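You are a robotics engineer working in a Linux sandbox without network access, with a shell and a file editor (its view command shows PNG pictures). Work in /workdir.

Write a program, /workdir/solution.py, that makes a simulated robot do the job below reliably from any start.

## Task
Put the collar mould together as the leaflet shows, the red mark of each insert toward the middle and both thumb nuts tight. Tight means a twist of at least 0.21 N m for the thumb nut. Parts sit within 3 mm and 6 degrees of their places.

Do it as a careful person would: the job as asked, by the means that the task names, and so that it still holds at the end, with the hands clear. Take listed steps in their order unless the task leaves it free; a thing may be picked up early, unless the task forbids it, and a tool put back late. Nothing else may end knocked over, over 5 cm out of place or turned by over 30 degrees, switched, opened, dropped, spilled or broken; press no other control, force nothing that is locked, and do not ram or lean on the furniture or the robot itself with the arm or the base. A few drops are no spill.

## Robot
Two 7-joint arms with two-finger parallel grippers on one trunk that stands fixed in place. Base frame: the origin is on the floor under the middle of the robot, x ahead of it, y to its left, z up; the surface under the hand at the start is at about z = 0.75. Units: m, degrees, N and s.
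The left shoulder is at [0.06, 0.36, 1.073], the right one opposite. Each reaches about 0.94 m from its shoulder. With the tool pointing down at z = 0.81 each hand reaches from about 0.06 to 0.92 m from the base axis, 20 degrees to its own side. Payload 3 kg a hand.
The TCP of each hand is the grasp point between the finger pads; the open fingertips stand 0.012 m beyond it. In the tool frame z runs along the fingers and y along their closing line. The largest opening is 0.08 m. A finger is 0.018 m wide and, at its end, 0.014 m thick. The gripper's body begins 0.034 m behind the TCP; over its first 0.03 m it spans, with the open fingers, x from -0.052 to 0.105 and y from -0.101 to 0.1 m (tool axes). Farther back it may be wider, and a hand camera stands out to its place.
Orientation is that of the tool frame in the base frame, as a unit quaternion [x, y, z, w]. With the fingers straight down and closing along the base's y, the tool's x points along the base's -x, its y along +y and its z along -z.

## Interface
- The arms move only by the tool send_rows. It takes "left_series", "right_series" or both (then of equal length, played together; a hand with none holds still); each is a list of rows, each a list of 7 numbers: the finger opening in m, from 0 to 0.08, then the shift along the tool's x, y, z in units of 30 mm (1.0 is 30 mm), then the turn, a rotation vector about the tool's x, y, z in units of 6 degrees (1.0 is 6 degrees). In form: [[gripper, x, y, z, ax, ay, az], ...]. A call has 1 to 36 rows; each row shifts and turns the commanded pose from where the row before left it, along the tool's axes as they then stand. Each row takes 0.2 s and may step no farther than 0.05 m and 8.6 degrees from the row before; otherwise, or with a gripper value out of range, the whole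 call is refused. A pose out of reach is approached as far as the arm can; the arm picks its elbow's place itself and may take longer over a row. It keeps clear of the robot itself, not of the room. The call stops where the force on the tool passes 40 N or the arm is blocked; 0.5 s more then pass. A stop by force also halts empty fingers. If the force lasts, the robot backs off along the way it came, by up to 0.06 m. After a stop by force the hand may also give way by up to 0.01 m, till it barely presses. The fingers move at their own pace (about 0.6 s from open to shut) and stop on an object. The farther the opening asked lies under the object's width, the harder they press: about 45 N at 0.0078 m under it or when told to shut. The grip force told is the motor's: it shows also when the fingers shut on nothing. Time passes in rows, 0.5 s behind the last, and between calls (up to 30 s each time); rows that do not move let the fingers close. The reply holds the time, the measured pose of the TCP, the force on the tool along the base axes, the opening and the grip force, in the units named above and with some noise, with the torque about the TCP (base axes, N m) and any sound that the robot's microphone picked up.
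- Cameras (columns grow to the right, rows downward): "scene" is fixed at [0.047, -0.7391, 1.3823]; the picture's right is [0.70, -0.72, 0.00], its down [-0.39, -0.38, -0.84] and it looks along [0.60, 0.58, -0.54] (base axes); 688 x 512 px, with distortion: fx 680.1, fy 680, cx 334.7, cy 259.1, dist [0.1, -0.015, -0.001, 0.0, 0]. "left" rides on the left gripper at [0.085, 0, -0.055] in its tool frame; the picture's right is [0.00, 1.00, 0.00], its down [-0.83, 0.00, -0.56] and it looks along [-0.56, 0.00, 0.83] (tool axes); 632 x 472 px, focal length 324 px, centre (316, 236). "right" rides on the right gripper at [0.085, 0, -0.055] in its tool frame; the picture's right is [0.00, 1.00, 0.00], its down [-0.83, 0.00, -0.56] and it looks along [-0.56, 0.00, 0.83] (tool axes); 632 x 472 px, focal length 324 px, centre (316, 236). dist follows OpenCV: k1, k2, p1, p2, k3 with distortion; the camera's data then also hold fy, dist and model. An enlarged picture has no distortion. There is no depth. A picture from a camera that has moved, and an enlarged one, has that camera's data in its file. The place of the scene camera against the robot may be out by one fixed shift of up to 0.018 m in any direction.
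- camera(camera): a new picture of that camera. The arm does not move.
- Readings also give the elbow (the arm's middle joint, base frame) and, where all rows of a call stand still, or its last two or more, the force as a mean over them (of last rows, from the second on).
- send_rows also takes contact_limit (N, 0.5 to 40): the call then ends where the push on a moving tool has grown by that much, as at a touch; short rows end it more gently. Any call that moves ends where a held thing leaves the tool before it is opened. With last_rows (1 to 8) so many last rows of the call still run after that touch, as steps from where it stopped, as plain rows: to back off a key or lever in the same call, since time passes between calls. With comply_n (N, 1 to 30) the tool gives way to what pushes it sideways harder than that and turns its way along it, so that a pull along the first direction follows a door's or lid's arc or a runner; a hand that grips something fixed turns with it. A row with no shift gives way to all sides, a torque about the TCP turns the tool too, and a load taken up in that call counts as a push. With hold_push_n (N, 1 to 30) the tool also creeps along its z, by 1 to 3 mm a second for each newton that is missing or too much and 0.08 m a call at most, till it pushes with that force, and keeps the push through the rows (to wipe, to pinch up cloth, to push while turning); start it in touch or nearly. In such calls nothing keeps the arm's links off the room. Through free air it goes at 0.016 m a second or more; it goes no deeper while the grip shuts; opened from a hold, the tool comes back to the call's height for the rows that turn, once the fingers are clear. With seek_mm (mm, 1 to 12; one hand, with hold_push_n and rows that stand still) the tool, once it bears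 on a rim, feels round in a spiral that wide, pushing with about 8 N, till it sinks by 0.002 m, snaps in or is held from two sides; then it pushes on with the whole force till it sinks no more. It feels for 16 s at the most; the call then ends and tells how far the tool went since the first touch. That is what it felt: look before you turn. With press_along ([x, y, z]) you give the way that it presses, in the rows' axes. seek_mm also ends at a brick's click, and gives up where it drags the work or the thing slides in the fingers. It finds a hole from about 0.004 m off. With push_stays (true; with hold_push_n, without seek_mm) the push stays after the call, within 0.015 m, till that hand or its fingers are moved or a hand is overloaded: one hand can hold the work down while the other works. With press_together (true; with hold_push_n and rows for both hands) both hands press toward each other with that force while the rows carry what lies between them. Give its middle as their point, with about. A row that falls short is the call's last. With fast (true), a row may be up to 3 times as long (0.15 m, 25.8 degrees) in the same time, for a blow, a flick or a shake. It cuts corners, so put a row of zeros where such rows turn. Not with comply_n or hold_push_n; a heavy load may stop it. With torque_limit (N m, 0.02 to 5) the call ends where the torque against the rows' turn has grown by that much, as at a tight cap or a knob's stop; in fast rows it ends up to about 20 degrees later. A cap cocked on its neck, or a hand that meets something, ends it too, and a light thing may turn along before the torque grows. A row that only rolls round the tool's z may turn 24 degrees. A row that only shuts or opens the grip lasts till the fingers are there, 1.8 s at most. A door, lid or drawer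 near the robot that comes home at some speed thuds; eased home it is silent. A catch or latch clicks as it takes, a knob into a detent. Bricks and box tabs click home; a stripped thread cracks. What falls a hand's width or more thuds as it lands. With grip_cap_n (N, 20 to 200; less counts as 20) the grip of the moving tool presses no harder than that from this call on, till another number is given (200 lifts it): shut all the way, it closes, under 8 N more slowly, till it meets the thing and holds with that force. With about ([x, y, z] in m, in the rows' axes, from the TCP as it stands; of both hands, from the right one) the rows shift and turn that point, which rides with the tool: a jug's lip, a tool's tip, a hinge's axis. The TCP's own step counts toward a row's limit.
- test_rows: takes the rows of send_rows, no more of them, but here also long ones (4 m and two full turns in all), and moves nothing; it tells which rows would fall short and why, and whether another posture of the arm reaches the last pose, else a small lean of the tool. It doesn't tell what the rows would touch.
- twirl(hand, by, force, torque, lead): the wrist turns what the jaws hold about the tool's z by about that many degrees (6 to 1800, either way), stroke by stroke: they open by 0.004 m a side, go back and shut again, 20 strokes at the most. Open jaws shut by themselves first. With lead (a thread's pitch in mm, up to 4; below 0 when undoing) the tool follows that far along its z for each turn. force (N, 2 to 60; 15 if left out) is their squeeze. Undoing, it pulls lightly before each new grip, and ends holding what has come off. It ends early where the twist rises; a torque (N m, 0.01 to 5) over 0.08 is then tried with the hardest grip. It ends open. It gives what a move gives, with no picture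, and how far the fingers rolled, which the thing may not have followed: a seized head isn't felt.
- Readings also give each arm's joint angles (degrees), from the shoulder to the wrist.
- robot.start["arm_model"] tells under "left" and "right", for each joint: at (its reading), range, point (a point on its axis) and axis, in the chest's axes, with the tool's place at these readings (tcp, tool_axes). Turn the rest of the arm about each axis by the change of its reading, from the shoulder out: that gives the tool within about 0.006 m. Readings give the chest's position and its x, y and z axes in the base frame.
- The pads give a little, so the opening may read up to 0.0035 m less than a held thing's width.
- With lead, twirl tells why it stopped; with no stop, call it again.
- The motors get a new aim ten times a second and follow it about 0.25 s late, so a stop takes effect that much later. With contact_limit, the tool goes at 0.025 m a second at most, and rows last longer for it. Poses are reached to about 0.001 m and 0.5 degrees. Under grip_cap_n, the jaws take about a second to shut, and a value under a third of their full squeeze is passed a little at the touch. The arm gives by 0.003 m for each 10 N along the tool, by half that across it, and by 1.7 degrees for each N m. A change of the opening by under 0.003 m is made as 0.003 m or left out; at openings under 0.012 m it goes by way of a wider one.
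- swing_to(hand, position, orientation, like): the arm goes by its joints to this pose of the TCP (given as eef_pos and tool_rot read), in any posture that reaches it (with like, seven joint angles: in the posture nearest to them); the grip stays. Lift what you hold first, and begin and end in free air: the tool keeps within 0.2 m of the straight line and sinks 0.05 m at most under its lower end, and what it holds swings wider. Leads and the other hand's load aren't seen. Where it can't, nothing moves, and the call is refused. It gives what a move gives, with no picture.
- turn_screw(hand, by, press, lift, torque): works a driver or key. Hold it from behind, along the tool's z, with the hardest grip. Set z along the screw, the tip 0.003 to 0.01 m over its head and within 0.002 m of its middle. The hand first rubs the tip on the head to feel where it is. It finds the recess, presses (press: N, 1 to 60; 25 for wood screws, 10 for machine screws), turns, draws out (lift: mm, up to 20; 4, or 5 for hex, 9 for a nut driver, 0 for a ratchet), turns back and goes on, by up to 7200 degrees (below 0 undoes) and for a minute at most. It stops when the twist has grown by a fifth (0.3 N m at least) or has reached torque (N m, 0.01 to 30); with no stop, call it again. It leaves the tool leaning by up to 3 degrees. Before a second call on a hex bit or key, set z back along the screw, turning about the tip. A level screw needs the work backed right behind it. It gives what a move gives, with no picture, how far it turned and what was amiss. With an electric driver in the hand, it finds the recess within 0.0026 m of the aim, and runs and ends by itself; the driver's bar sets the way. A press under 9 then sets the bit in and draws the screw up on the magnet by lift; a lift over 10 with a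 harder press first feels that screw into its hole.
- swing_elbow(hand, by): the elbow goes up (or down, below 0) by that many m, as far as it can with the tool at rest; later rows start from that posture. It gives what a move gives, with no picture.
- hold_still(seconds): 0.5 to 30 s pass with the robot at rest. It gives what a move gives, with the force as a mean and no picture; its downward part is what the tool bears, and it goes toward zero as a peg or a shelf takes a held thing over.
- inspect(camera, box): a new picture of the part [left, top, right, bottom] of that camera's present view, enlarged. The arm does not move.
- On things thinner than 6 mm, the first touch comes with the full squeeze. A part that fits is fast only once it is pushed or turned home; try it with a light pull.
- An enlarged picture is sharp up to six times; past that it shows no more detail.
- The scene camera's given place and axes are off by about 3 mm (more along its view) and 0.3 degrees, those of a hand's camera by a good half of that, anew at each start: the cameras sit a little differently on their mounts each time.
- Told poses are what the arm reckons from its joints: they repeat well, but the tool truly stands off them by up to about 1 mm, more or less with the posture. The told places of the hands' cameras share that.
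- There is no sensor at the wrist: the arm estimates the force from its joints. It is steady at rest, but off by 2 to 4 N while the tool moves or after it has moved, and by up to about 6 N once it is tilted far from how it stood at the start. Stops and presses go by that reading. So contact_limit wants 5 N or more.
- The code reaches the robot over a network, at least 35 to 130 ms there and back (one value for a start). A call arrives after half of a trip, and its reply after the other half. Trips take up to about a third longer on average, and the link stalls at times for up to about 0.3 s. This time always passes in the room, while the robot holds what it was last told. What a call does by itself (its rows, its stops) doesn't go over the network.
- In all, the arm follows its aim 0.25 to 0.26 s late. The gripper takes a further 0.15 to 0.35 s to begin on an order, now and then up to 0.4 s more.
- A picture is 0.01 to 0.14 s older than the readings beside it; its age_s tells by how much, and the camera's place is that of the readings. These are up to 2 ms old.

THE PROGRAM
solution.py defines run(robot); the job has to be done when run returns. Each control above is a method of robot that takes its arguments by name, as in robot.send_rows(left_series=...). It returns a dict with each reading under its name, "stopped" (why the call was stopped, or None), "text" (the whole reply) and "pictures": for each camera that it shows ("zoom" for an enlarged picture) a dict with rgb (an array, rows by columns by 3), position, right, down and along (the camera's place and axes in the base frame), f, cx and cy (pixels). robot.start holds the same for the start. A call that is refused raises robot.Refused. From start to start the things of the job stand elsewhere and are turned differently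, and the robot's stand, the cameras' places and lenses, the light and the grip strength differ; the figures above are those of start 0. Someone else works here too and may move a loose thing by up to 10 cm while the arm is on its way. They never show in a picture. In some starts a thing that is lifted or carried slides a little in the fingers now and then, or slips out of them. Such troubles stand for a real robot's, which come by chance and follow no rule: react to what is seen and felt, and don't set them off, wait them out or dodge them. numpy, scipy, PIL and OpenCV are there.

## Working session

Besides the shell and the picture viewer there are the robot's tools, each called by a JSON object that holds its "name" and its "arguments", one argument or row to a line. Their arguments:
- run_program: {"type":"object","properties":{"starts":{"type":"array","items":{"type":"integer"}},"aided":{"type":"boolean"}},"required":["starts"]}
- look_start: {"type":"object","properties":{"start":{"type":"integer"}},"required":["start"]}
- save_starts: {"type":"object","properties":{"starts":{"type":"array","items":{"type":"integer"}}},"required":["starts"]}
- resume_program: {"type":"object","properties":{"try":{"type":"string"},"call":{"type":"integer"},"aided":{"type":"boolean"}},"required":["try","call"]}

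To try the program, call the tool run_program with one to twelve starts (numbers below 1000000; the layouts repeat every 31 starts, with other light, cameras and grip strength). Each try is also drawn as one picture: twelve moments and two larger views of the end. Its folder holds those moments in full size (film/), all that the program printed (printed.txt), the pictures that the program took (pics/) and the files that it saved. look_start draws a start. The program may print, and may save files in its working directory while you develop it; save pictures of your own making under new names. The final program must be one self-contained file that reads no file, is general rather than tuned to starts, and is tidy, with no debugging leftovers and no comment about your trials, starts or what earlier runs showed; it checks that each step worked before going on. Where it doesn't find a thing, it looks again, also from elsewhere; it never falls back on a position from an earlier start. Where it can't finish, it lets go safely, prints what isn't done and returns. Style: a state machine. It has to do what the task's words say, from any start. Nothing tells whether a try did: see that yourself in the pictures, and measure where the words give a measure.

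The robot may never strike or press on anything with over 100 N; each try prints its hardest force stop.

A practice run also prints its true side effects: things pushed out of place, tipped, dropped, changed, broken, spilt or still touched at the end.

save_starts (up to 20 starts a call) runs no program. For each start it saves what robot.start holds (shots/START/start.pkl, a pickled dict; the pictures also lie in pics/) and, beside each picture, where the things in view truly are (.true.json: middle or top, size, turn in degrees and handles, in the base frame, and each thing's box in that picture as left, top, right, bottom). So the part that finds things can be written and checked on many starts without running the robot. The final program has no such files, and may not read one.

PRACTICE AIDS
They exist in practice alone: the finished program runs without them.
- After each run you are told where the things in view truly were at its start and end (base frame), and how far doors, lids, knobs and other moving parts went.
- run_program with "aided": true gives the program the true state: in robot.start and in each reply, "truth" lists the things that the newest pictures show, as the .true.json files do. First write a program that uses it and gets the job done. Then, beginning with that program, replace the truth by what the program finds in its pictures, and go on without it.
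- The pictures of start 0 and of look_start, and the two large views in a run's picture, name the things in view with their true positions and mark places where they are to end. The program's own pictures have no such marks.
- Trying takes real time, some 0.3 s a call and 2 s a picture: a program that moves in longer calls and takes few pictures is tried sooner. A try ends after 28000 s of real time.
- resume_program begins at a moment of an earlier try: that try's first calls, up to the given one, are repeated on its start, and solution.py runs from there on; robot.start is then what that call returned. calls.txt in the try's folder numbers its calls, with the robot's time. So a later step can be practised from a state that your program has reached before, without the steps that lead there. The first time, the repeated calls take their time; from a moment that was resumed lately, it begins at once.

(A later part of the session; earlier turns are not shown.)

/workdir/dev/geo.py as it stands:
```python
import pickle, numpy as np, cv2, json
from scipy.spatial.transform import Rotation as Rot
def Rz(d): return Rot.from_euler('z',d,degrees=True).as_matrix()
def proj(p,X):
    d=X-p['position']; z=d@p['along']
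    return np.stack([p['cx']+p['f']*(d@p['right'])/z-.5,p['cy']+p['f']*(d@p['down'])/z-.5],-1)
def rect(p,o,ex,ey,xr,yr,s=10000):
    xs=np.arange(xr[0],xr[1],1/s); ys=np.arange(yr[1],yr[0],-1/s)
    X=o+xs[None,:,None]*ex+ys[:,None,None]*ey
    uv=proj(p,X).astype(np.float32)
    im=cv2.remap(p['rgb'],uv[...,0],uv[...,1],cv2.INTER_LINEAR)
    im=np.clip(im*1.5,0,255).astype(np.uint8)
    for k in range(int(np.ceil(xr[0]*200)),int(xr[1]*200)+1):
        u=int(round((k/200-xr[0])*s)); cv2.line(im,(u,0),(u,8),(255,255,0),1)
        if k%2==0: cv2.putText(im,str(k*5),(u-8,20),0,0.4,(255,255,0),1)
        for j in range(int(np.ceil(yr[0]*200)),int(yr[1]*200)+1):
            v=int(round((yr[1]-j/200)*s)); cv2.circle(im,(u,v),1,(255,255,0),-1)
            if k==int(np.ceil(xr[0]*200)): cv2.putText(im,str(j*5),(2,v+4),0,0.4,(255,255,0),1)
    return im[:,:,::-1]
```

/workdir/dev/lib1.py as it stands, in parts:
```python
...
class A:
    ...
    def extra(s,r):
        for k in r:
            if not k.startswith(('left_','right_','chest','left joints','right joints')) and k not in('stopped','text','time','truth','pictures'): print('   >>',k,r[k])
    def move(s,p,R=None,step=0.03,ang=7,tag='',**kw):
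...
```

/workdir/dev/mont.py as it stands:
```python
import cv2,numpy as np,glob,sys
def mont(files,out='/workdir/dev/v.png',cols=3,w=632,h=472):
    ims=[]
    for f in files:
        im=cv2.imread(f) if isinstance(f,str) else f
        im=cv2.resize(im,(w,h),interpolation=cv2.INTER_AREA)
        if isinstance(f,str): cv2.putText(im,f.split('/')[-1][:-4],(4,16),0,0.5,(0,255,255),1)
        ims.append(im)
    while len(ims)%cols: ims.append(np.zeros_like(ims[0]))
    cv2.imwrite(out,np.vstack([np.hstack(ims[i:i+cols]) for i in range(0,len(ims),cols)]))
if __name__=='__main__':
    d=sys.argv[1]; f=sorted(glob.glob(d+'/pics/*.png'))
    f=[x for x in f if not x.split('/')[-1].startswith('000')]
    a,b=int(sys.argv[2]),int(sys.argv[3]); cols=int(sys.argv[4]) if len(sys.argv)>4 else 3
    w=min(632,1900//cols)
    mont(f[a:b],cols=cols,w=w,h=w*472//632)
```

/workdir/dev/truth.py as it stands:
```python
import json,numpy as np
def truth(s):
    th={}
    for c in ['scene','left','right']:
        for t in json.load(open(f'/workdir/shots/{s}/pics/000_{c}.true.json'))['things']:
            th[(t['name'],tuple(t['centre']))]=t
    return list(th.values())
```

{"name": "run_program", "arguments": {
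  "starts": [0],
  "aided": true
}}

```text
start 0: the program ran to its end; ended at 656 s after 196 calls; force stops 0; side effects: none; picture: runs/008_start0/film.png
truly, at the start (base frame, m): mould base middle [0.618, -0.022, 0.785], turned -171.0 degrees; cavity insert middle [0.708, 0.147, 0.763], turned -9.0 degrees; core pin middle [0.574, -0.211, 0.774], turned -67.0 degrees; guide pin middle [0.652, -0.431, 0.77], turned 163.0 degrees; cavity insert middle [0.631, 0.192, 0.763], turned 97.0 degrees; core pin middle [0.59, -0.246, 0.774], turned -67.0 degrees; guide pin middle [0.73, -0.332, 0.77], turned 75.0 degrees; cover plate middle [0.522, 0.239, 0.756], turned -98.0 degrees; sprue bush middle [0.617, -0.54, 0.761], turned -39.0 degrees; thumb nut middle [0.493, -0.287, 0.759], turned 87.0 degrees; thumb nut middle [0.603, -0.449, 0.759], turned -137.0 degrees; pin block middle [0.607, -0.288, 0.758], turned -67.0 degrees; leaflet middle [0.865, -0.107, 0.883], turned -91.0 degrees
truly, at the end (base frame, m): mould base middle [0.618, -0.021, 0.785], turned -171.0 degrees; cavity insert middle [0.654, -0.016, 0.779], turned -171.0 degrees; core pin middle [0.654, -0.016, 0.786], turned 9.0 degrees; guide pin middle [0.691, -0.01, 0.786], turned 173.0 degrees; cavity insert middle [0.582, -0.027, 0.779], turned 9.0 degrees; core pin middle [0.582, -0.027, 0.786], turned 11.0 degrees; guide pin middle [0.545, -0.033, 0.786], turned 85.0 degrees; cover plate middle [0.618, -0.021, 0.798], turned 9.0 degrees; sprue bush middle [0.618, -0.021, 0.804], turned -29.0 degrees; thumb nut middle [0.715, -0.006, 0.813], turned -13.0 degrees; thumb nut middle [0.521, -0.036, 0.813], turned 108.0 degrees; leaflet middle [0.865, -0.107, 0.883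], turned -91.0 degrees; pin block middle [0.607, -0.288, 0.758], turned -67.0 degrees
   >> stops so far 1
right  z 109.3 err [-0.6 -0.2 -0.7] [ 0.2 -0.2 -0.1] F [-0.6, 0.1, 0.9] o 0.0303 t 403.2
   >> stops so far 1
right  z 94.0 err [-0.8  0.2  0. ] [ 0.2 -0.2 -0.1] F [-0.2, -0.6, 1.4] o 0.0303 t 404.0
   >> stops so far 1
right down z 81.7 err [ 0.3  0.4 -0.3] [ 0.  -0.2 -0.1] F [4.1, -0.1, 0.2] o 0.0303 t 405.8
time: 471.9
left_eef_pos: [0.4544, 0.341, 0.9474]
left_tool_rot: [0.0, 1.0, 0.004, 0.003]
left_ft_force: [0.0, -1.1, -1.3]
left_mean force: [-0.14, -1.12, -1.18]
left_torque: [0.11, -0.2, -0.16]
left_opening: 0.0699
left_grasp_force: 0.0
left_joint angles: [36.1, -17.7, -35.1, 155.2, -16.3, 40.3, 14.9]
left_elbow: [0.0619, 0.417, 1.3952]
right_eef_pos: [0.5215, -0.0359, 0.8279]
right_tool_rot: [0.772, 0.636, -0.002, 0.0]
right_ft_force: [-0.3, -0.6, 0.2]
right_mean force: [-0.31, -0.6, 0.32]
right_torque: [0.06, 0.02, -0.3]
right_opening: 0.0474
right_grasp_force: 0.1
right_joint angles: [65.6, 29.3, -29.5, 123.0, 25.5, 33.8, 118.7]
right_elbow: [0.1869, -0.1789, 1.314]
chest position: [-0.0001, -0.0002, 1.0729]
chest axes: [[1.0, 0.0, 0.0], [0.0, 1.0, 0.0], [0.0, 0.0, 1.0]]
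stops so far: 1
fingers rolled: 1010.0
strokes: 7
   >> stops so far 1
   >> fingers rolled 1010.0
   >> strokes 7
(array([ 0.5216, -0.0359,  0.826 ]), None, 537.4)
   >> stops so far 1
   >> fingers rolled 900.0
   >> strokes 6
(array([ 0.5212, -0.0363,  0.8256]), None, 609.0)
   >> stops so far 1
   >> fingers rolled 900.0
   >> strokes 6
(array([ 0.521 , -0.036 ,  0.8257]), 'the twist at the wrist rose to the torque asked for', 651.5)
   >> stops so far 1
   >> fingers rolled 300.0
   >> strokes 4
   >> stops so far 1
right  z 135.4 err [-0.2 -0.1 -0.3] [-0.1 -0.1  0. ] F [-0.6, -1.3, -0.5] o 0.047 t 652.5
   >> stops so far 1
right  z 135.7 err [0.7 0.  0.3] [ 0.  -0.1  0. ] F [0.3, -1.0, 0.2] o 0.047 t 654.5
   >> stops so far 1
right  z 180.3 err [-0.1 -0.2  0.3] [-0.1 -0.1 -0.2] F [-0.3, 0.5, 0.4] o 0.047 t 655.6
TRUTH [('mould base', [0.618, -0.021, 0.785], -171.0, 0), ('cavity insert', [0.654, -0.016, 0.779], -171.0, 0), ('core pin', [0.654, -0.016, 0.786], 9.0, 0), ('guide pin', [0.691, -0.01, 0.786], 173.0, 0), ('cavity insert', [0.582, -0.027, 0.779], 9.0, 0), ('core pin', [0.582, -0.027, 0.786], 11.0, 0), ('guide pin', [0.545, -0.033, 0.786], 85.0, 0), ('cover plate', [0.618, -0.021, 0.798], 9.0, 0), ('sprue bush', [0.618, -0.021, 0.804], -29.0, 0), ('thumb nut', [0.715, -0.006, 0.813], -13.0, 0), ('thumb nut', [0.521, -0.036, 0.813], 108.0, 0)]
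```

```bash
cd /workdir; cut -c1-420 $(ls -d runs/* | tail -1)/printed.txt | grep -v "z 1[01][09]\.. err" | head -120
```

```text
right  z 199.7 err [ 0.1  0.1 -0.3] [ 0.  -0.2  0. ] F [0.0, -0.5, 0.4] o 0.0799 t 1.4
TRUTH [('mould base', [0.618, -0.022, 0.785], -171.0, 0)]
yaws -9.0 -171.0
left  z 315.6 err [-0.3  0.   0.2] [-0.1 -0.2  0. ] F [-0.6, -1.1, -0.3] o 0.0599 t 5.0
left  z 63.4 err [0.5 0.5 0.4] [-0.1  0.2  0.3] F [0.4, 0.8, 0.4] o 0.0599 t 9.2
left  z 28.6 err [ 0.4 -0.6  0.6] [-0.1  0.2  0.3] F [0.2, -1.5, 0.0] o 0.0599 t 10.6
grip 0.0437 44.6 [-0.1, -1.8, -0.2]
left  z 62.6 err [ 0.7 -0.4  0.6] [-0.2  0.2 -0.3] F [-0.5, -1.2, -2.9] o 0.0437 t 21.7
STOP stopped in row 5 (left hand): the force on the tool changed by as much as was asked; the commanded pose now lies on the row's line, as far along as the tool got
   >> stopped in row 5 (left hand) the force on the tool changed by as much as was asked; the commanded pose now lies on the row's line, as far along as the tool got
left down z 57.3 err [-0.6 -0.4 16.3] [-0.1  0.3 -0.3] F [0.6, -1.2, -3.8] o 0.0437 t 23.3
seek
STOP stopped in row 5 (left hand): it sank and bears again, or is held from two sides; the commanded pose is now the measured one
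   >> the left tool went since the first touch [-0.0003, 0.0007, -0.0131]
   >> stopped in row 5 (left hand) it sank and bears again, or is held from two sides; the commanded pose is now the measured one
[ 0.6537 -0.0158  0.7944] [0.8, -0.3, -2.6]
grip 0.0559 0.0 [0.9, -0.4, -0.3]
TRUTH [('mould base', [0.618, -0.022, 0.785], -171.0, 0), ('cavity insert', [0.654, -0.016, 0.779], -171.0, 0)]
yaws 97.0 9.0
left  z 63.3 err [ 0.2 -0.6  0.3] [-0.2 -0.   0.2] F [-0.6, -0.9, 1.3] o 0.0599 t 33.1
left  z 28.1 err [0.3 0.  0.1] [-0.2 -0.   0.2] F [-0.8, 0.4, -0.6] o 0.0599 t 34.5
grip 0.0437 45.2 [-0.8, 0.3, -0.6]
left  z 62.2 err [ 0.3 -0.2  0.2] [ 0.1  0.  -0.2] F [-1.1, -1.8, -3.7] o 0.0437 t 41.6
STOP stopped in row 4 (left hand): the force on the tool changed by as much as was asked; the commanded pose now lies on the row's line, as far along as the tool got
   >> stopped in row 4 (left hand) the force on the tool changed by as much as was asked; the commanded pose now lies on the row's line, as far along as the tool got
left down z 56.8 err [ 0.4  0.5 15.8] [ 0.1  0.1 -0.2] F [1.3, -1.6, -5.1] o 0.0437 t 43.1
seek
   >> the left tool went since the first touch [-0.0003, 0.0009, 0.0]
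[ 0.5815 -0.0263  0.7942] [-1.9, -0.5, 6.3]
grip 0.0559 0.1 [-0.9, -0.5, 0.4]
left  z 106.4 err [-0.3  0.9 -3.6] [ 0.1  0.2 -0.2] F [-0.6, -1.1, -1.3] o 0.0559 t 63.6
left  z 106.3 err [-0.2 -0.4 -0.1] [-0.3  0.   0.6] F [0.0, -1.6, -0.6] o 0.0559 t 67.2
left  z 200.2 err [-1.8 -0.7  0.2] [0.  0.1 0.1] F [0.9, -2.1, 0.7] o 0.0559 t 70.5
TRUTH [('mould base', [0.618, -0.021, 0.785], -171.0, 0), ('cavity insert', [0.654, -0.016, 0.779], -171.0, 0), ('cavity insert', [0.582, -0.027, 0.779], 8.0, 0)]
right  z 80.6 err [0.1 0.7 0.6] [0.1 0.1 0.1] F [-0.2, 0.5, 0.7] o 0.0215 t 74.1
right  z 45.5 err [0.1 0.2 0.5] [0.1 0.1 0. ] F [0.5, 0.3, 0.4] o 0.0215 t 75.5
grip 0.0078 44.8 [0.6, 0.2, 0.4]
right  z 88.2 err [0.7 0.5 1.2] [ 0.1 -0.2 -0.2] F [0.0, -0.9, 0.7] o 0.0078 t 81.4
STOP stopped in row 11 (right hand): the force on the tool changed by as much as was asked; the commanded pose now lies on the row's line, as far along as the tool got
   >> stopped in row 11 (right hand) the force on the tool changed by as much as was asked; the commanded pose now lies on the row's line, as far along as the tool got
right down z 57.5 err [ 0.2 -0.3  3.5] [ 0.1 -0.1 -0.2] F [-1.4, -1.6, 2.6] o 0.0078 t 84.4
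grip 0.0196 0.1 [-1.2, -1.1, 2.4]
TRUTH [('mould base', [0.618, -0.021, 0.785], -171.0, 0), ('cavity insert', [0.654, -0.016, 0.779], -171.0, 0), ('core pin', [0.654, -0.016, 0.786], 9.0, 0), ('cavity insert', [0.582, -0.027, 0.779], 8.0, 0)]
right  z 80.2 err [1.5 0.3 0.2] [-0.1 -0.1  0.3] F [1.1, -0.5, 2.2] o 0.0226 t 90.5
right  z 45.4 err [-0.9  0.1  0.4] [-0.1 -0.1 -0.2] F [0.1, 0.3, 2.4] o 0.0226 t 91.9
grip 0.0078 44.9 [0.5, -0.1, 2.2]
right  z 86.9 err [ 1.1  0.5 -0.1] [-0.1 -0.1  0.2] F [0.4, -0.2, 1.1] o 0.0078 t 97.8
STOP stopped in row 11 (right hand): the force on the tool changed by as much as was asked; the commanded pose now lies on the row's line, as far along as the tool got
   >> stopped in row 11 (right hand) the force on the tool changed by as much as was asked; the commanded pose now lies on the row's line, as far along as the tool got
right down z 57.6 err [1.4 0.3 3.6] [-0.2 -0.   0.1] F [0.0, -0.5, 1.8] o 0.0074 t 101.0
grip 0.0196 0.0 [0.5, 0.1, 1.6]
TRUTH [('mould base', [0.618, -0.021, 0.785], -171.0, 0), ('cavity insert', [0.654, -0.016, 0.779], -171.0, 0), ('core pin', [0.654, -0.016, 0.786], 9.0, 0), ('cavity insert', [0.583, -0.026, 0.779], 9.0, 0), ('core pin', [0.582, -0.026, 0.786], 11.0, 0)]
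right  z 108.6 err [-0.7  0.4 -1.4] [0.5 0.  0.2] F [0.3, 0.4, 1.1] o 0.0255 t 106.4
right  z 70.6 err [ 0.1 -0.9 -0.4] [-0.5  0.2 -0.5] F [-0.4, -0.1, -0.2] o 0.0255 t 107.5
right  z 36.1 err [ 0.2 -1.1  0.1] [-0.3  0.1 -0.3] F [-0.2, -0.2, 1.6] o 0.0255 t 108.9
grip 0.0107 44.8 [-0.2, 0.2, 1.7]
right  z 107.9 err [ 1.3 -0.9 -2.1] [-0.1 -0.  -0.1] F [0.1, -1.2, -0.1] o 0.0107 t 114.9
right  z 71.2 err [ 0.2 -0.1  1.2] [ 0.  -0.1 -0.1] F [-0.3, -0.4, 0.8] o 0.0107 t 115.8
STOP stopped in row 8 (right hand): the force on the tool changed by as much as was asked; the commanded pose now lies on the row's line, as far along as the tool got
   >> stopped in row 8 (right hand) the force on the tool changed by as much as was asked; the commanded pose now lies on the row's line, as far along as the tool got
right down z 52.2 err [ 0.1 -0.4  3.2] [ 0.   0.  -0.1] F [-0.3, -1.0, 1.4] o 0.0107 t 118.3
grip 0.0218 0.0 [-0.2, -0.9, 1.4]
TRUTH [('mould base', [0.618, -0.021, 0.785], -171.0, 0), ('cavity insert', [0.654, -0.016, 0.779], -171.0, 0), ('core pin', [0.654, -0.016, 0.786], 9.0, 0), ('guide pin', [0.691, -0.01, 0.786], 173.0, 0), ('cavity insert', [0.583, -0.026, 0.779], 9.0, 0), ('core pin', [0.582, -0.026, 0.786], 11.0, 0)]
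right  z 71.8 err [-0.4  0.   0.8] [-0.2  0.1 -0.1] F [0.7, -0.2, 1.2] o 0.0259 t 124.2
right  z 36.8 err [-0.6  0.5  0.8] [-0.1  0.1  0. ] F [-0.6, -0.5, 0.5] o 0.0259 t 125.6
grip 0.0111 44.9 [-0.3, -0.5, 0.7]
right  z 70.7 err [-0.1  1.1  0.7] [-0.2  0.1  0.1] F [-0.9, 0.5, 1.8] o 0.0107 t 131.9
STOP stopped in row 8 (right hand): the force on the tool changed by as much as was asked; the commanded pose now lies on the row's line, as far along as the tool got
   >> stopped in row 8 (right hand) the force on the tool changed by as much as was asked; the commanded pose now lies on the row's line, as far along as the tool got
right down z 52.5 err [0.3 0.4 3.5] [-0.2  0.1  0.1] F [0.3, -0.3, 1.8] o 0.0107 t 134.3
grip 0.0218 0.2 [0.3, -0.4, 1.9]
right  z 199.4 err [-2.1  0.6 -0.6] [ 0.3 -0.1  0. ] F [0.5, 1.2, 0.2] o 0.0218 t 139.9
TRUTH [('mould base', [0.618, -0.021, 0.785], -171.0, 0), ('cavity insert', [0.654, -0.016, 0.779], -171.0, 0), ('core pin', [0.654, -0.016, 0.786], 9.0, 0), ('guide pin', [0.691, -0.01, 0.786], 173.0, 0), ('cavity insert', [0.583, -0.026, 0.779], 9.0, 0), ('core pin', [0.582, -0.026, 0.786], 11.0, 0), ('guide pin', [0.545, -0.033, 0.786], 85.0, 0)]
left  z 50.2 err [0.9 0.2 1.2] [-0.5 -0.1  0.1] F [-0.7, -1.2, -1.0] o 0.0747 t 144.7
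left  z 14.0 err [ 0.  -0.7  0. ] [ 0.4 -0.1  0.1] F [0.7, 0.8, -0.1] o 0.0747 t 146.1
grip 0.0559 44.7 [-0.6, 0.5, 0.6]
left  z 107.2 err [-0.7 -1.5 -2.8] [ 0.5 -0.1 -0.5] F [0.4, -0.4, -3.6] o 0.0559 t 153.1
left  z 90.8 err [0.6 0.3 0.8] [-0.3 -0.   0.4] F [-2.1, -0.6, -2.4] o 0.0559 t 153.9
left down z 56.3 err [1.  0.2 3.3] [-0.1  0.1  0.3] F [-0.1, 0.2, -0.4] o 0.0559 t 157.2
grip 0.0699 0.1 [0.5, -0.3, -0.4]
left  z 107.6 err [-1.3  0.  -2.4] [-0.1  0.1  0.3] F [-0.6, -0.6, -1.2] o 0.0699 t 160.0
STOP stopped in row 14 (left hand): the arm was blocked; the commanded pose is now the measured one
   >> the left forearm leant on something, up to 22 N 
   >> stops so far 1
   >> stopped in row 14 (left hand) the arm was blocked; the commanded pose is now the measured one
left  z 197.3 err [ 4.6 -8.7 -2.7] [ 0.5 -0.3  0.1] F [1.5, -1.2, -0.6] o 0.0699 t 164.4
TRUTH [('mould base', [0.618, -0.021, 0.785], -171.0, 0), ('cavity insert', [0.654, -0.016, 0.779], -171.0, 0), ('core pin', [0.654, -0.016, 0.786], 9.0, 0), ('cavity insert', [0.583, -0.026, 0.779], 9.0, 0), ('core pin', [0.582, -0.026, 0.786], 11.0, 0), ('guide pin', [0.545, -0.033, 0.786], 85.0, 0), ('cover plate', [0.618, -0.021, 0.798], 9.0, 0)]
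   >> stops so far 1
   >> stops so far 1
right  z 60.8 err [ 0.2 -1.1  0.8] [-0.1 -0.1  0. ] F [0.0, -0.7, 0.4] o 0.04 t 167.5
   >> stops so far 1
right  z 24.8 err [-0.5 -0.2 -0.2] [-0.1 -0.1  0. ] F [0.4, 0.1, 1.6] o 0.04 t 168.9
   >> stops so far 1
grip 0.0226 45.1 [0.4, 0.0, 1.5]
   >> stops so far 1
   >> stops so far 1
right  z 108.7 err [ 0.2 -0.3 -1.3] [-0.1 -0.2 -0.1] F [0.8, 0.6, -0.1] o 0.0226 t 175.6
   >> stops so far 1
right  z 82.4 err [ 0.4 -0.5 -1.6] [-0.2 -0.2 -0.1] F [-0.6, -0.3, 0.1] o 0.0226 t 176.5
   >> stops so far 1
right down z 67.1 err [-0.2  0.1  2.1] [ 0.2  0.  -0.1] F [0.2, -1.0, 2.8] o 0.0226 t 178.4
   >> stops so far 1
grip 0.0337 0.0 [-0.5, -1.0, 2.8]
   >> stops so far 1
right  z 107.5 err [-0.6 -0.3 -2.5] [-0.1  0.3 -0.1] F [-0.4, 0.5, -0.4] o 0.0337 t 180.5
TRUTH [('mould base', [0.618, -0.021, 0.785], -171.0, 0), ('cavity insert', [0.654, -0.016, 0.779], -171.0, 0), ('core pin', [0.654, -0.016, 0.786], 9.0, 0), ('guide pin', [0.691, -0.01, 0.786], 173.0, 0), ('cavity insert', [0.583, -0.026, 0.779], 9.0, 0), ('core pin', [0.582, -0.026, 0.786], 11.0, 0), ('guide pin', [0.545, -0.033, 0.786], 85.0, 0), ('cover plate', [0.618, -0.021, 0.798], 9.0, 0), ('sprue bush', [0.6
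   >> stops so far 1
   >> stops so far 1
right  z 54.7 err [ 0.6 -0.3  0.7] [0.  0.1 0.1] F [0.4, -0.4, 1.5] o 0.0459 t 184.3
   >> stops so far 1
right  z 19.8 err [ 1.  -0.1  0.8] [0.  0.  0.2] F [0.4, -0.8, 1.0] o 0.0459 t 185.7
   >> stops so far 1
grip 0.03 45.1 [0.8, -1.1, 0.8]
   >> stops so far 1
   >> stops so far 1
   >> stops so far 1
right  z 94.9 err [-0.2  0.8  0.9] [0.2 0.  0.3] F [-0.2, -0.2, 0.6] o 0.03 t 192.3
STOP stopped in row 5 (right hand): the force on the tool changed by as much as was asked; the commanded pose now lies on the row's line, as far along as the tool got
   >> stops so far 1
   >> stopped in row 5 (right hand) the force on the tool changed by as much as was asked; the commanded pose now lies on the row's line, as far along as the tool got
```

```bash
cd /workdir; grep -v "stops so far" runs/008_start0/printed.txt | cut -c1-300 | sed -n '/z 94.9/,$p' | grep -v "^left_\|^chest" | head -60; python3 dev/mont.py runs/008_start0 0 20 5; ls runs/008_start0/pics | wc -l
```

```text
right  z 94.9 err [-0.2  0.8  0.9] [0.2 0.  0.3] F [-0.2, -0.2, 0.6] o 0.03 t 192.3
STOP stopped in row 5 (right hand): the force on the tool changed by as much as was asked; the commanded pose now lies on the row's line, as far along as the tool got
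   >> stopped in row 5 (right hand) the force on the tool changed by as much as was asked; the commanded pose now lies on the row's line, as far along as the tool got
right down z 87.2 err [ 0.  -0.2  5.2] [0.1 0.1 0.3] F [-0.1, -0.9, -0.4] o 0.03 t 194.2
time: 260.0
right_eef_pos: [0.7151, -0.0062, 0.8349]
right_tool_rot: [0.653, 0.758, 0.003, -0.003]
right_ft_force: [0.0, -0.6, 1.3]
right_mean force: [-0.01, -0.61, 1.38]
right_torque: [0.24, 0.1, -0.48]
right_opening: 0.047
right_grasp_force: 0.0
right_joint angles: [36.2, 52.1, -11.0, 75.2, 11.3, 53.4, 104.2]
right_elbow: [0.3111, -0.1959, 1.2031]
fingers rolled: 990.0
strokes: 7
   >> fingers rolled 990.0
   >> strokes 7
(array([ 0.7148, -0.0065,  0.8336]), None, 325.0)
   >> fingers rolled 900.0
   >> strokes 6
(array([ 0.7148, -0.0061,  0.832 ]), 'the twist at the wrist rose to the torque asked for', 386.3)
   >> fingers rolled 544.0
   >> strokes 6
right  z 142.6 err [-0.3 -0.7  0.6] [0. 0. 0.] F [0.8, -1.4, 0.1] o 0.0466 t 387.3
right  z 142.6 err [ 0.2 -0.1  0. ] [ 0.3 -0.1 -0.3] F [0.2, -0.5, 0.8] o 0.0466 t 390.5
TRUTH [('mould base', [0.618, -0.021, 0.785], -171.0, 0), ('cavity insert', [0.654, -0.016, 0.779], -171.0, 0), ('core pin', [0.654, -0.016, 0.786], 9.0, 0), ('guide pin', [0.691, -0.01, 0.786], 173.0, 0), ('cavity insert', [0.583, -0.026, 0.779], 9.0, 0), ('core pin', [0.582, -0.026, 0.786], 11.0, 
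right  z 110.0 err [0.3 0.6 0. ] [0.1 0.1 0. ] F [0.7, 0.2, -0.6] o 0.0466 t 394.3
right  z 54.6 err [0.  0.2 0.6] [ 0.   0.1 -0.1] F [0.1, -0.9, 1.1] o 0.0466 t 395.2
right  z 18.7 err [ 0.3  0.4 -0.3] [0.  0.1 0. ] F [-0.8, 0.1, 1.6] o 0.0466 t 396.6
grip 0.0303 45.1 [-0.8, 0.7, 1.7]
right  z 109.3 err [-0.7  0.6 -0.7] [0.  0.2 0. ] F [-0.2, -0.6, -0.6] o 0.0303 t 399.6
right  z 109.3 err [-0.6 -0.2 -0.7] [ 0.2 -0.2 -0.1] F [-0.6, 0.1, 0.9] o 0.0303 t 403.2
right  z 94.0 err [-0.8  0.2  0. ] [ 0.2 -0.2 -0.1] F [-0.2, -0.6, 1.4] o 0.0303 t 404.0
right down z 81.7 err [ 0.3  0.4 -0.3] [ 0.  -0.2 -0.1] F [4.1, -0.1, 0.2] o 0.0303 t 405.8
time: 471.9
right_eef_pos: [0.5215, -0.0359, 0.8279]
right_tool_rot: [0.772, 0.636, -0.002, 0.0]
right_ft_force: [-0.3, -0.6, 0.2]
right_mean force: [-0.31, -0.6, 0.32]
right_torque: [0.06, 0.02, -0.3]
right_opening: 0.0474
right_grasp_force: 0.1
right_joint angles: [65.6, 29.3, -29.5, 123.0, 25.5, 33.8, 118.7]
right_elbow: [0.1869, -0.1789, 1.314]
fingers rolled: 1010.0
strokes: 7
   >> fingers rolled 1010.0
   >> strokes 7
(array([ 0.5216, -0.0359,  0.826 ]), None, 537.4)
   >> fingers rolled 900.0
   >> strokes 6
(array([ 0.5212, -0.0363,  0.8256]), None, 609.0)
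   >> fingers rolled 900.0
   >> strokes 6
(array([ 0.521 , -0.036 ,  0.8257]), 'the twist at the wrist rose to the torque asked for', 651.5)
   >> fingers rolled 300.0
   >> strokes 4
right  z 135.4 err [-0.2 -0.1 -0.3] [-0.1 -0.1  0. ] F [-0.6, -1.3, -0.5] o 0.047 t 652.5
right  z 135.7 err [0.7 0.  0.3] [ 0.  -0.1  0. ] F [0.3, -1.0, 0.2] o 0.047 t 654.5
164
```

View /workdir/runs/008_start0/film.png

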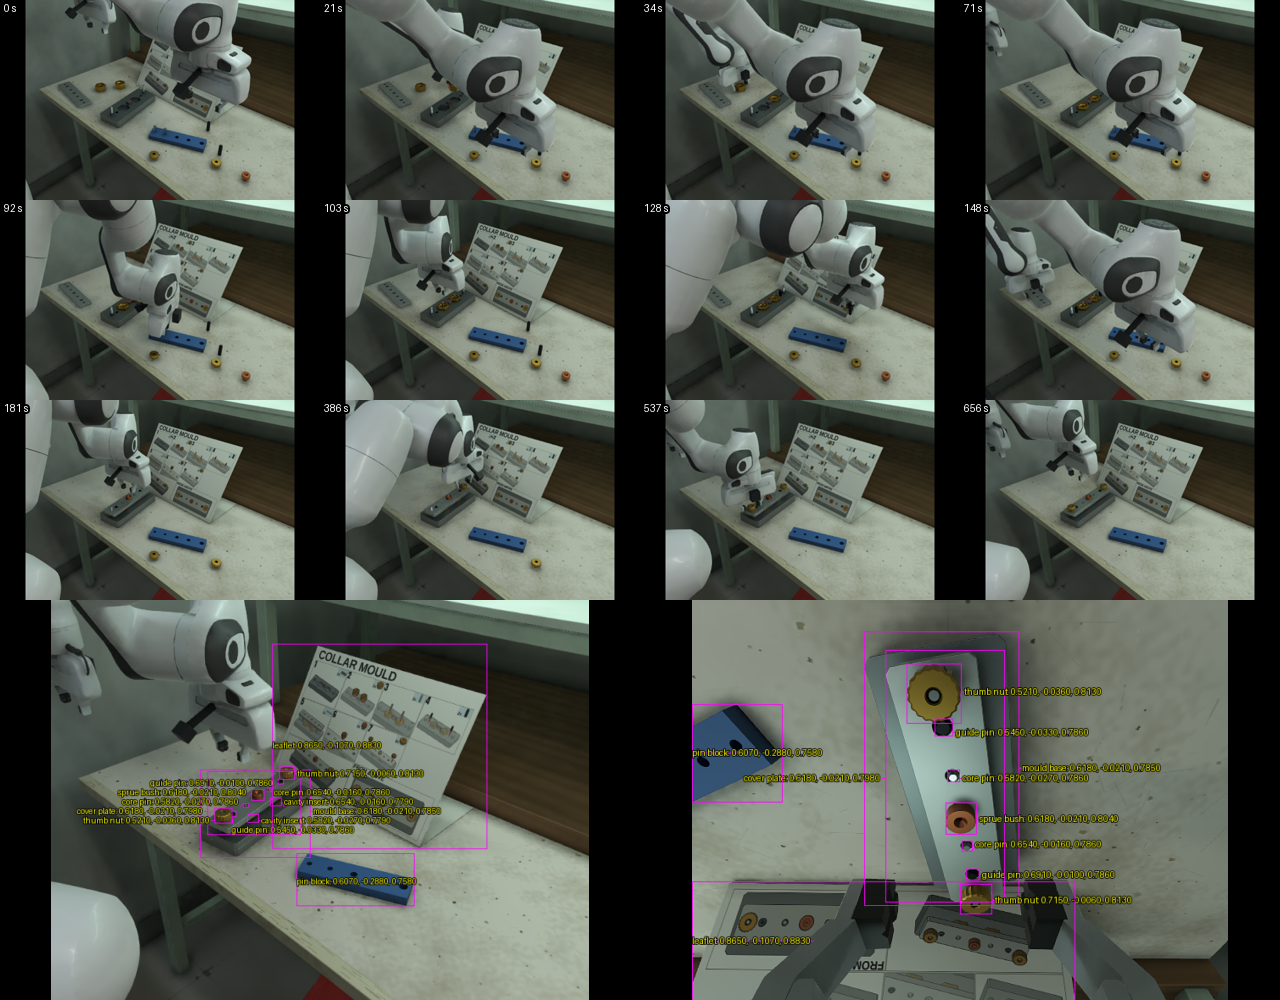

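View /workdir/dev/v.png

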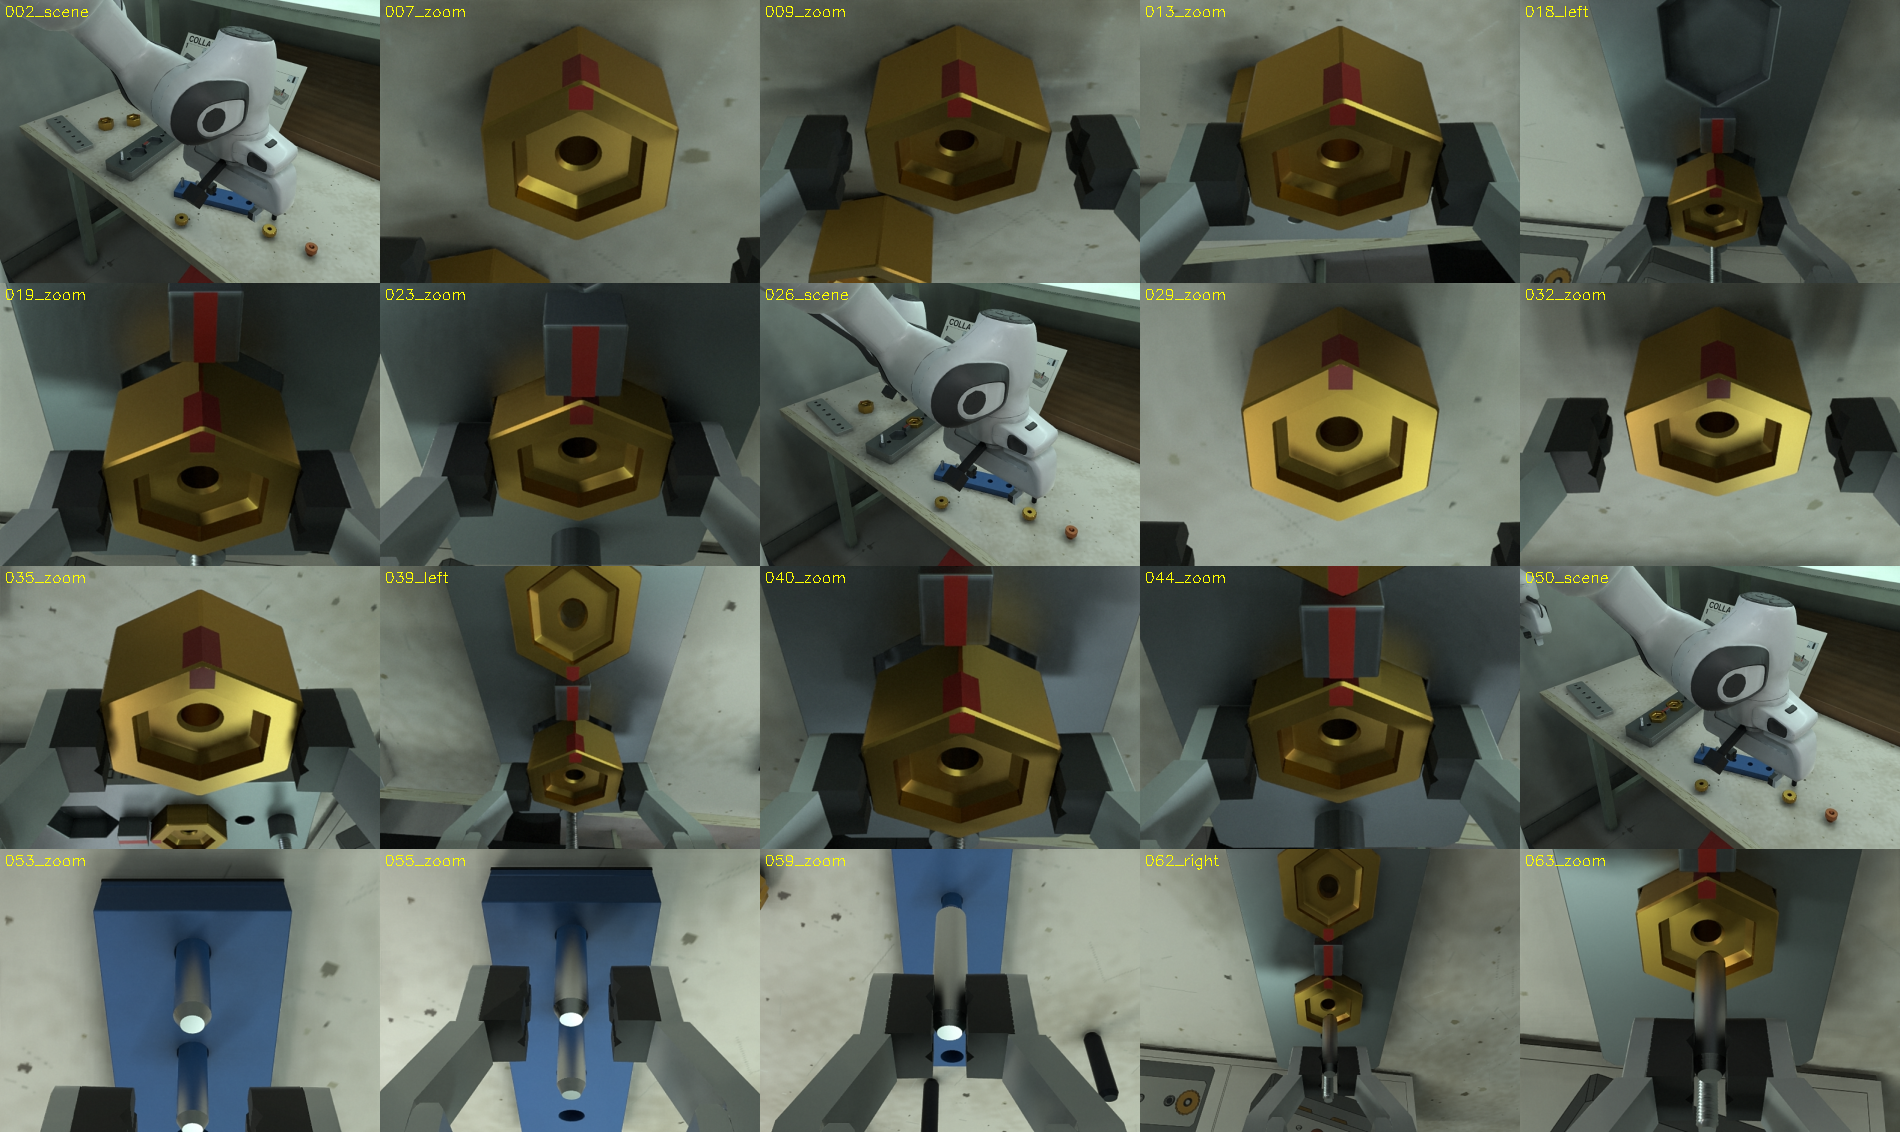

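```bash
cd /workdir; python3 - <<'E'
import sys; sys.path.insert(0,'dev')
from mont import *
f=sorted(glob.glob('runs/008_start0/pics/*.png'))[3:]
f=[x for x in f if 'scene' not in x]
print(len(f))
mont(f[17:18]+f[24:28]+f[30:31]+f[34:59],cols=6,w=316,h=236)
E
cat > dev/top.py <<'E'
from geo import *
from truth import *
import sys
def projd(p,X):
    d=X-p['position']; z=d@p['along']; x=(d@p['right'])/z; y=(d@p['down'])/z
    if p.get('dist') is not None:
        k=p['dist']; r2=x*x+y*y; s=1+k[0]*r2+k[1]*r2*r2
        x,y=x*s+2*k[2]*x*y,y*s+k[2]*(r2+2*y*y); x[r2>1]=9
    x[z<=0]=9
    return np.stack([p['cx']+p['f']*x-.5,p['cy']+p['f']*y-.5],-1)
def top(p,z=.75,s=400):
    xs=np.arange(1.3,0.2,-1/s); ys=np.arange(.85,-.7,-1/s)
    X=np.stack(np.broadcast_arrays(xs[:,None],ys[None,:],z),-1)
    uv=projd(p,X).astype(np.float32); im=cv2.remap(p['rgb'],uv[...,0],uv[...,1],cv2.INTER_LINEAR)[:,:,::-1].copy()
    im=np.clip(im*1.4,0,255).astype(np.uint8)
    for x in np.arange(.2,1.3,.1):
        cv2.putText(im,'%.1f'%x,(0,int((1.3-x)*s)),0,.35,(0,255,255))
        for y in np.arange(-.7,.85,.1):
            cv2.circle(im,(int(round((.85-y)*s)),int(round((1.3-x)*s))),1,(0,255,255),-1)
    for y in np.arange(-.7,.85,.1): cv2.putText(im,'%.1f'%y,(int((.85-y)*s)-8,10),0,.35,(0,255,255))
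    return im
if __name__=='__main__':
    ims=[]
    for s in map(int,sys.argv[1:]):
        P=pickle.load(open(f'../shots/{s}/start.pkl','rb'))['pictures']
        ims.append(np.hstack([top(P['scene']),top(P['left']),top(P['left'],0)]))
    cv2.imwrite('v1.png',np.vstack(ims))
E
cd dev; python3 top.py 0 1 10
```

```text
68
```

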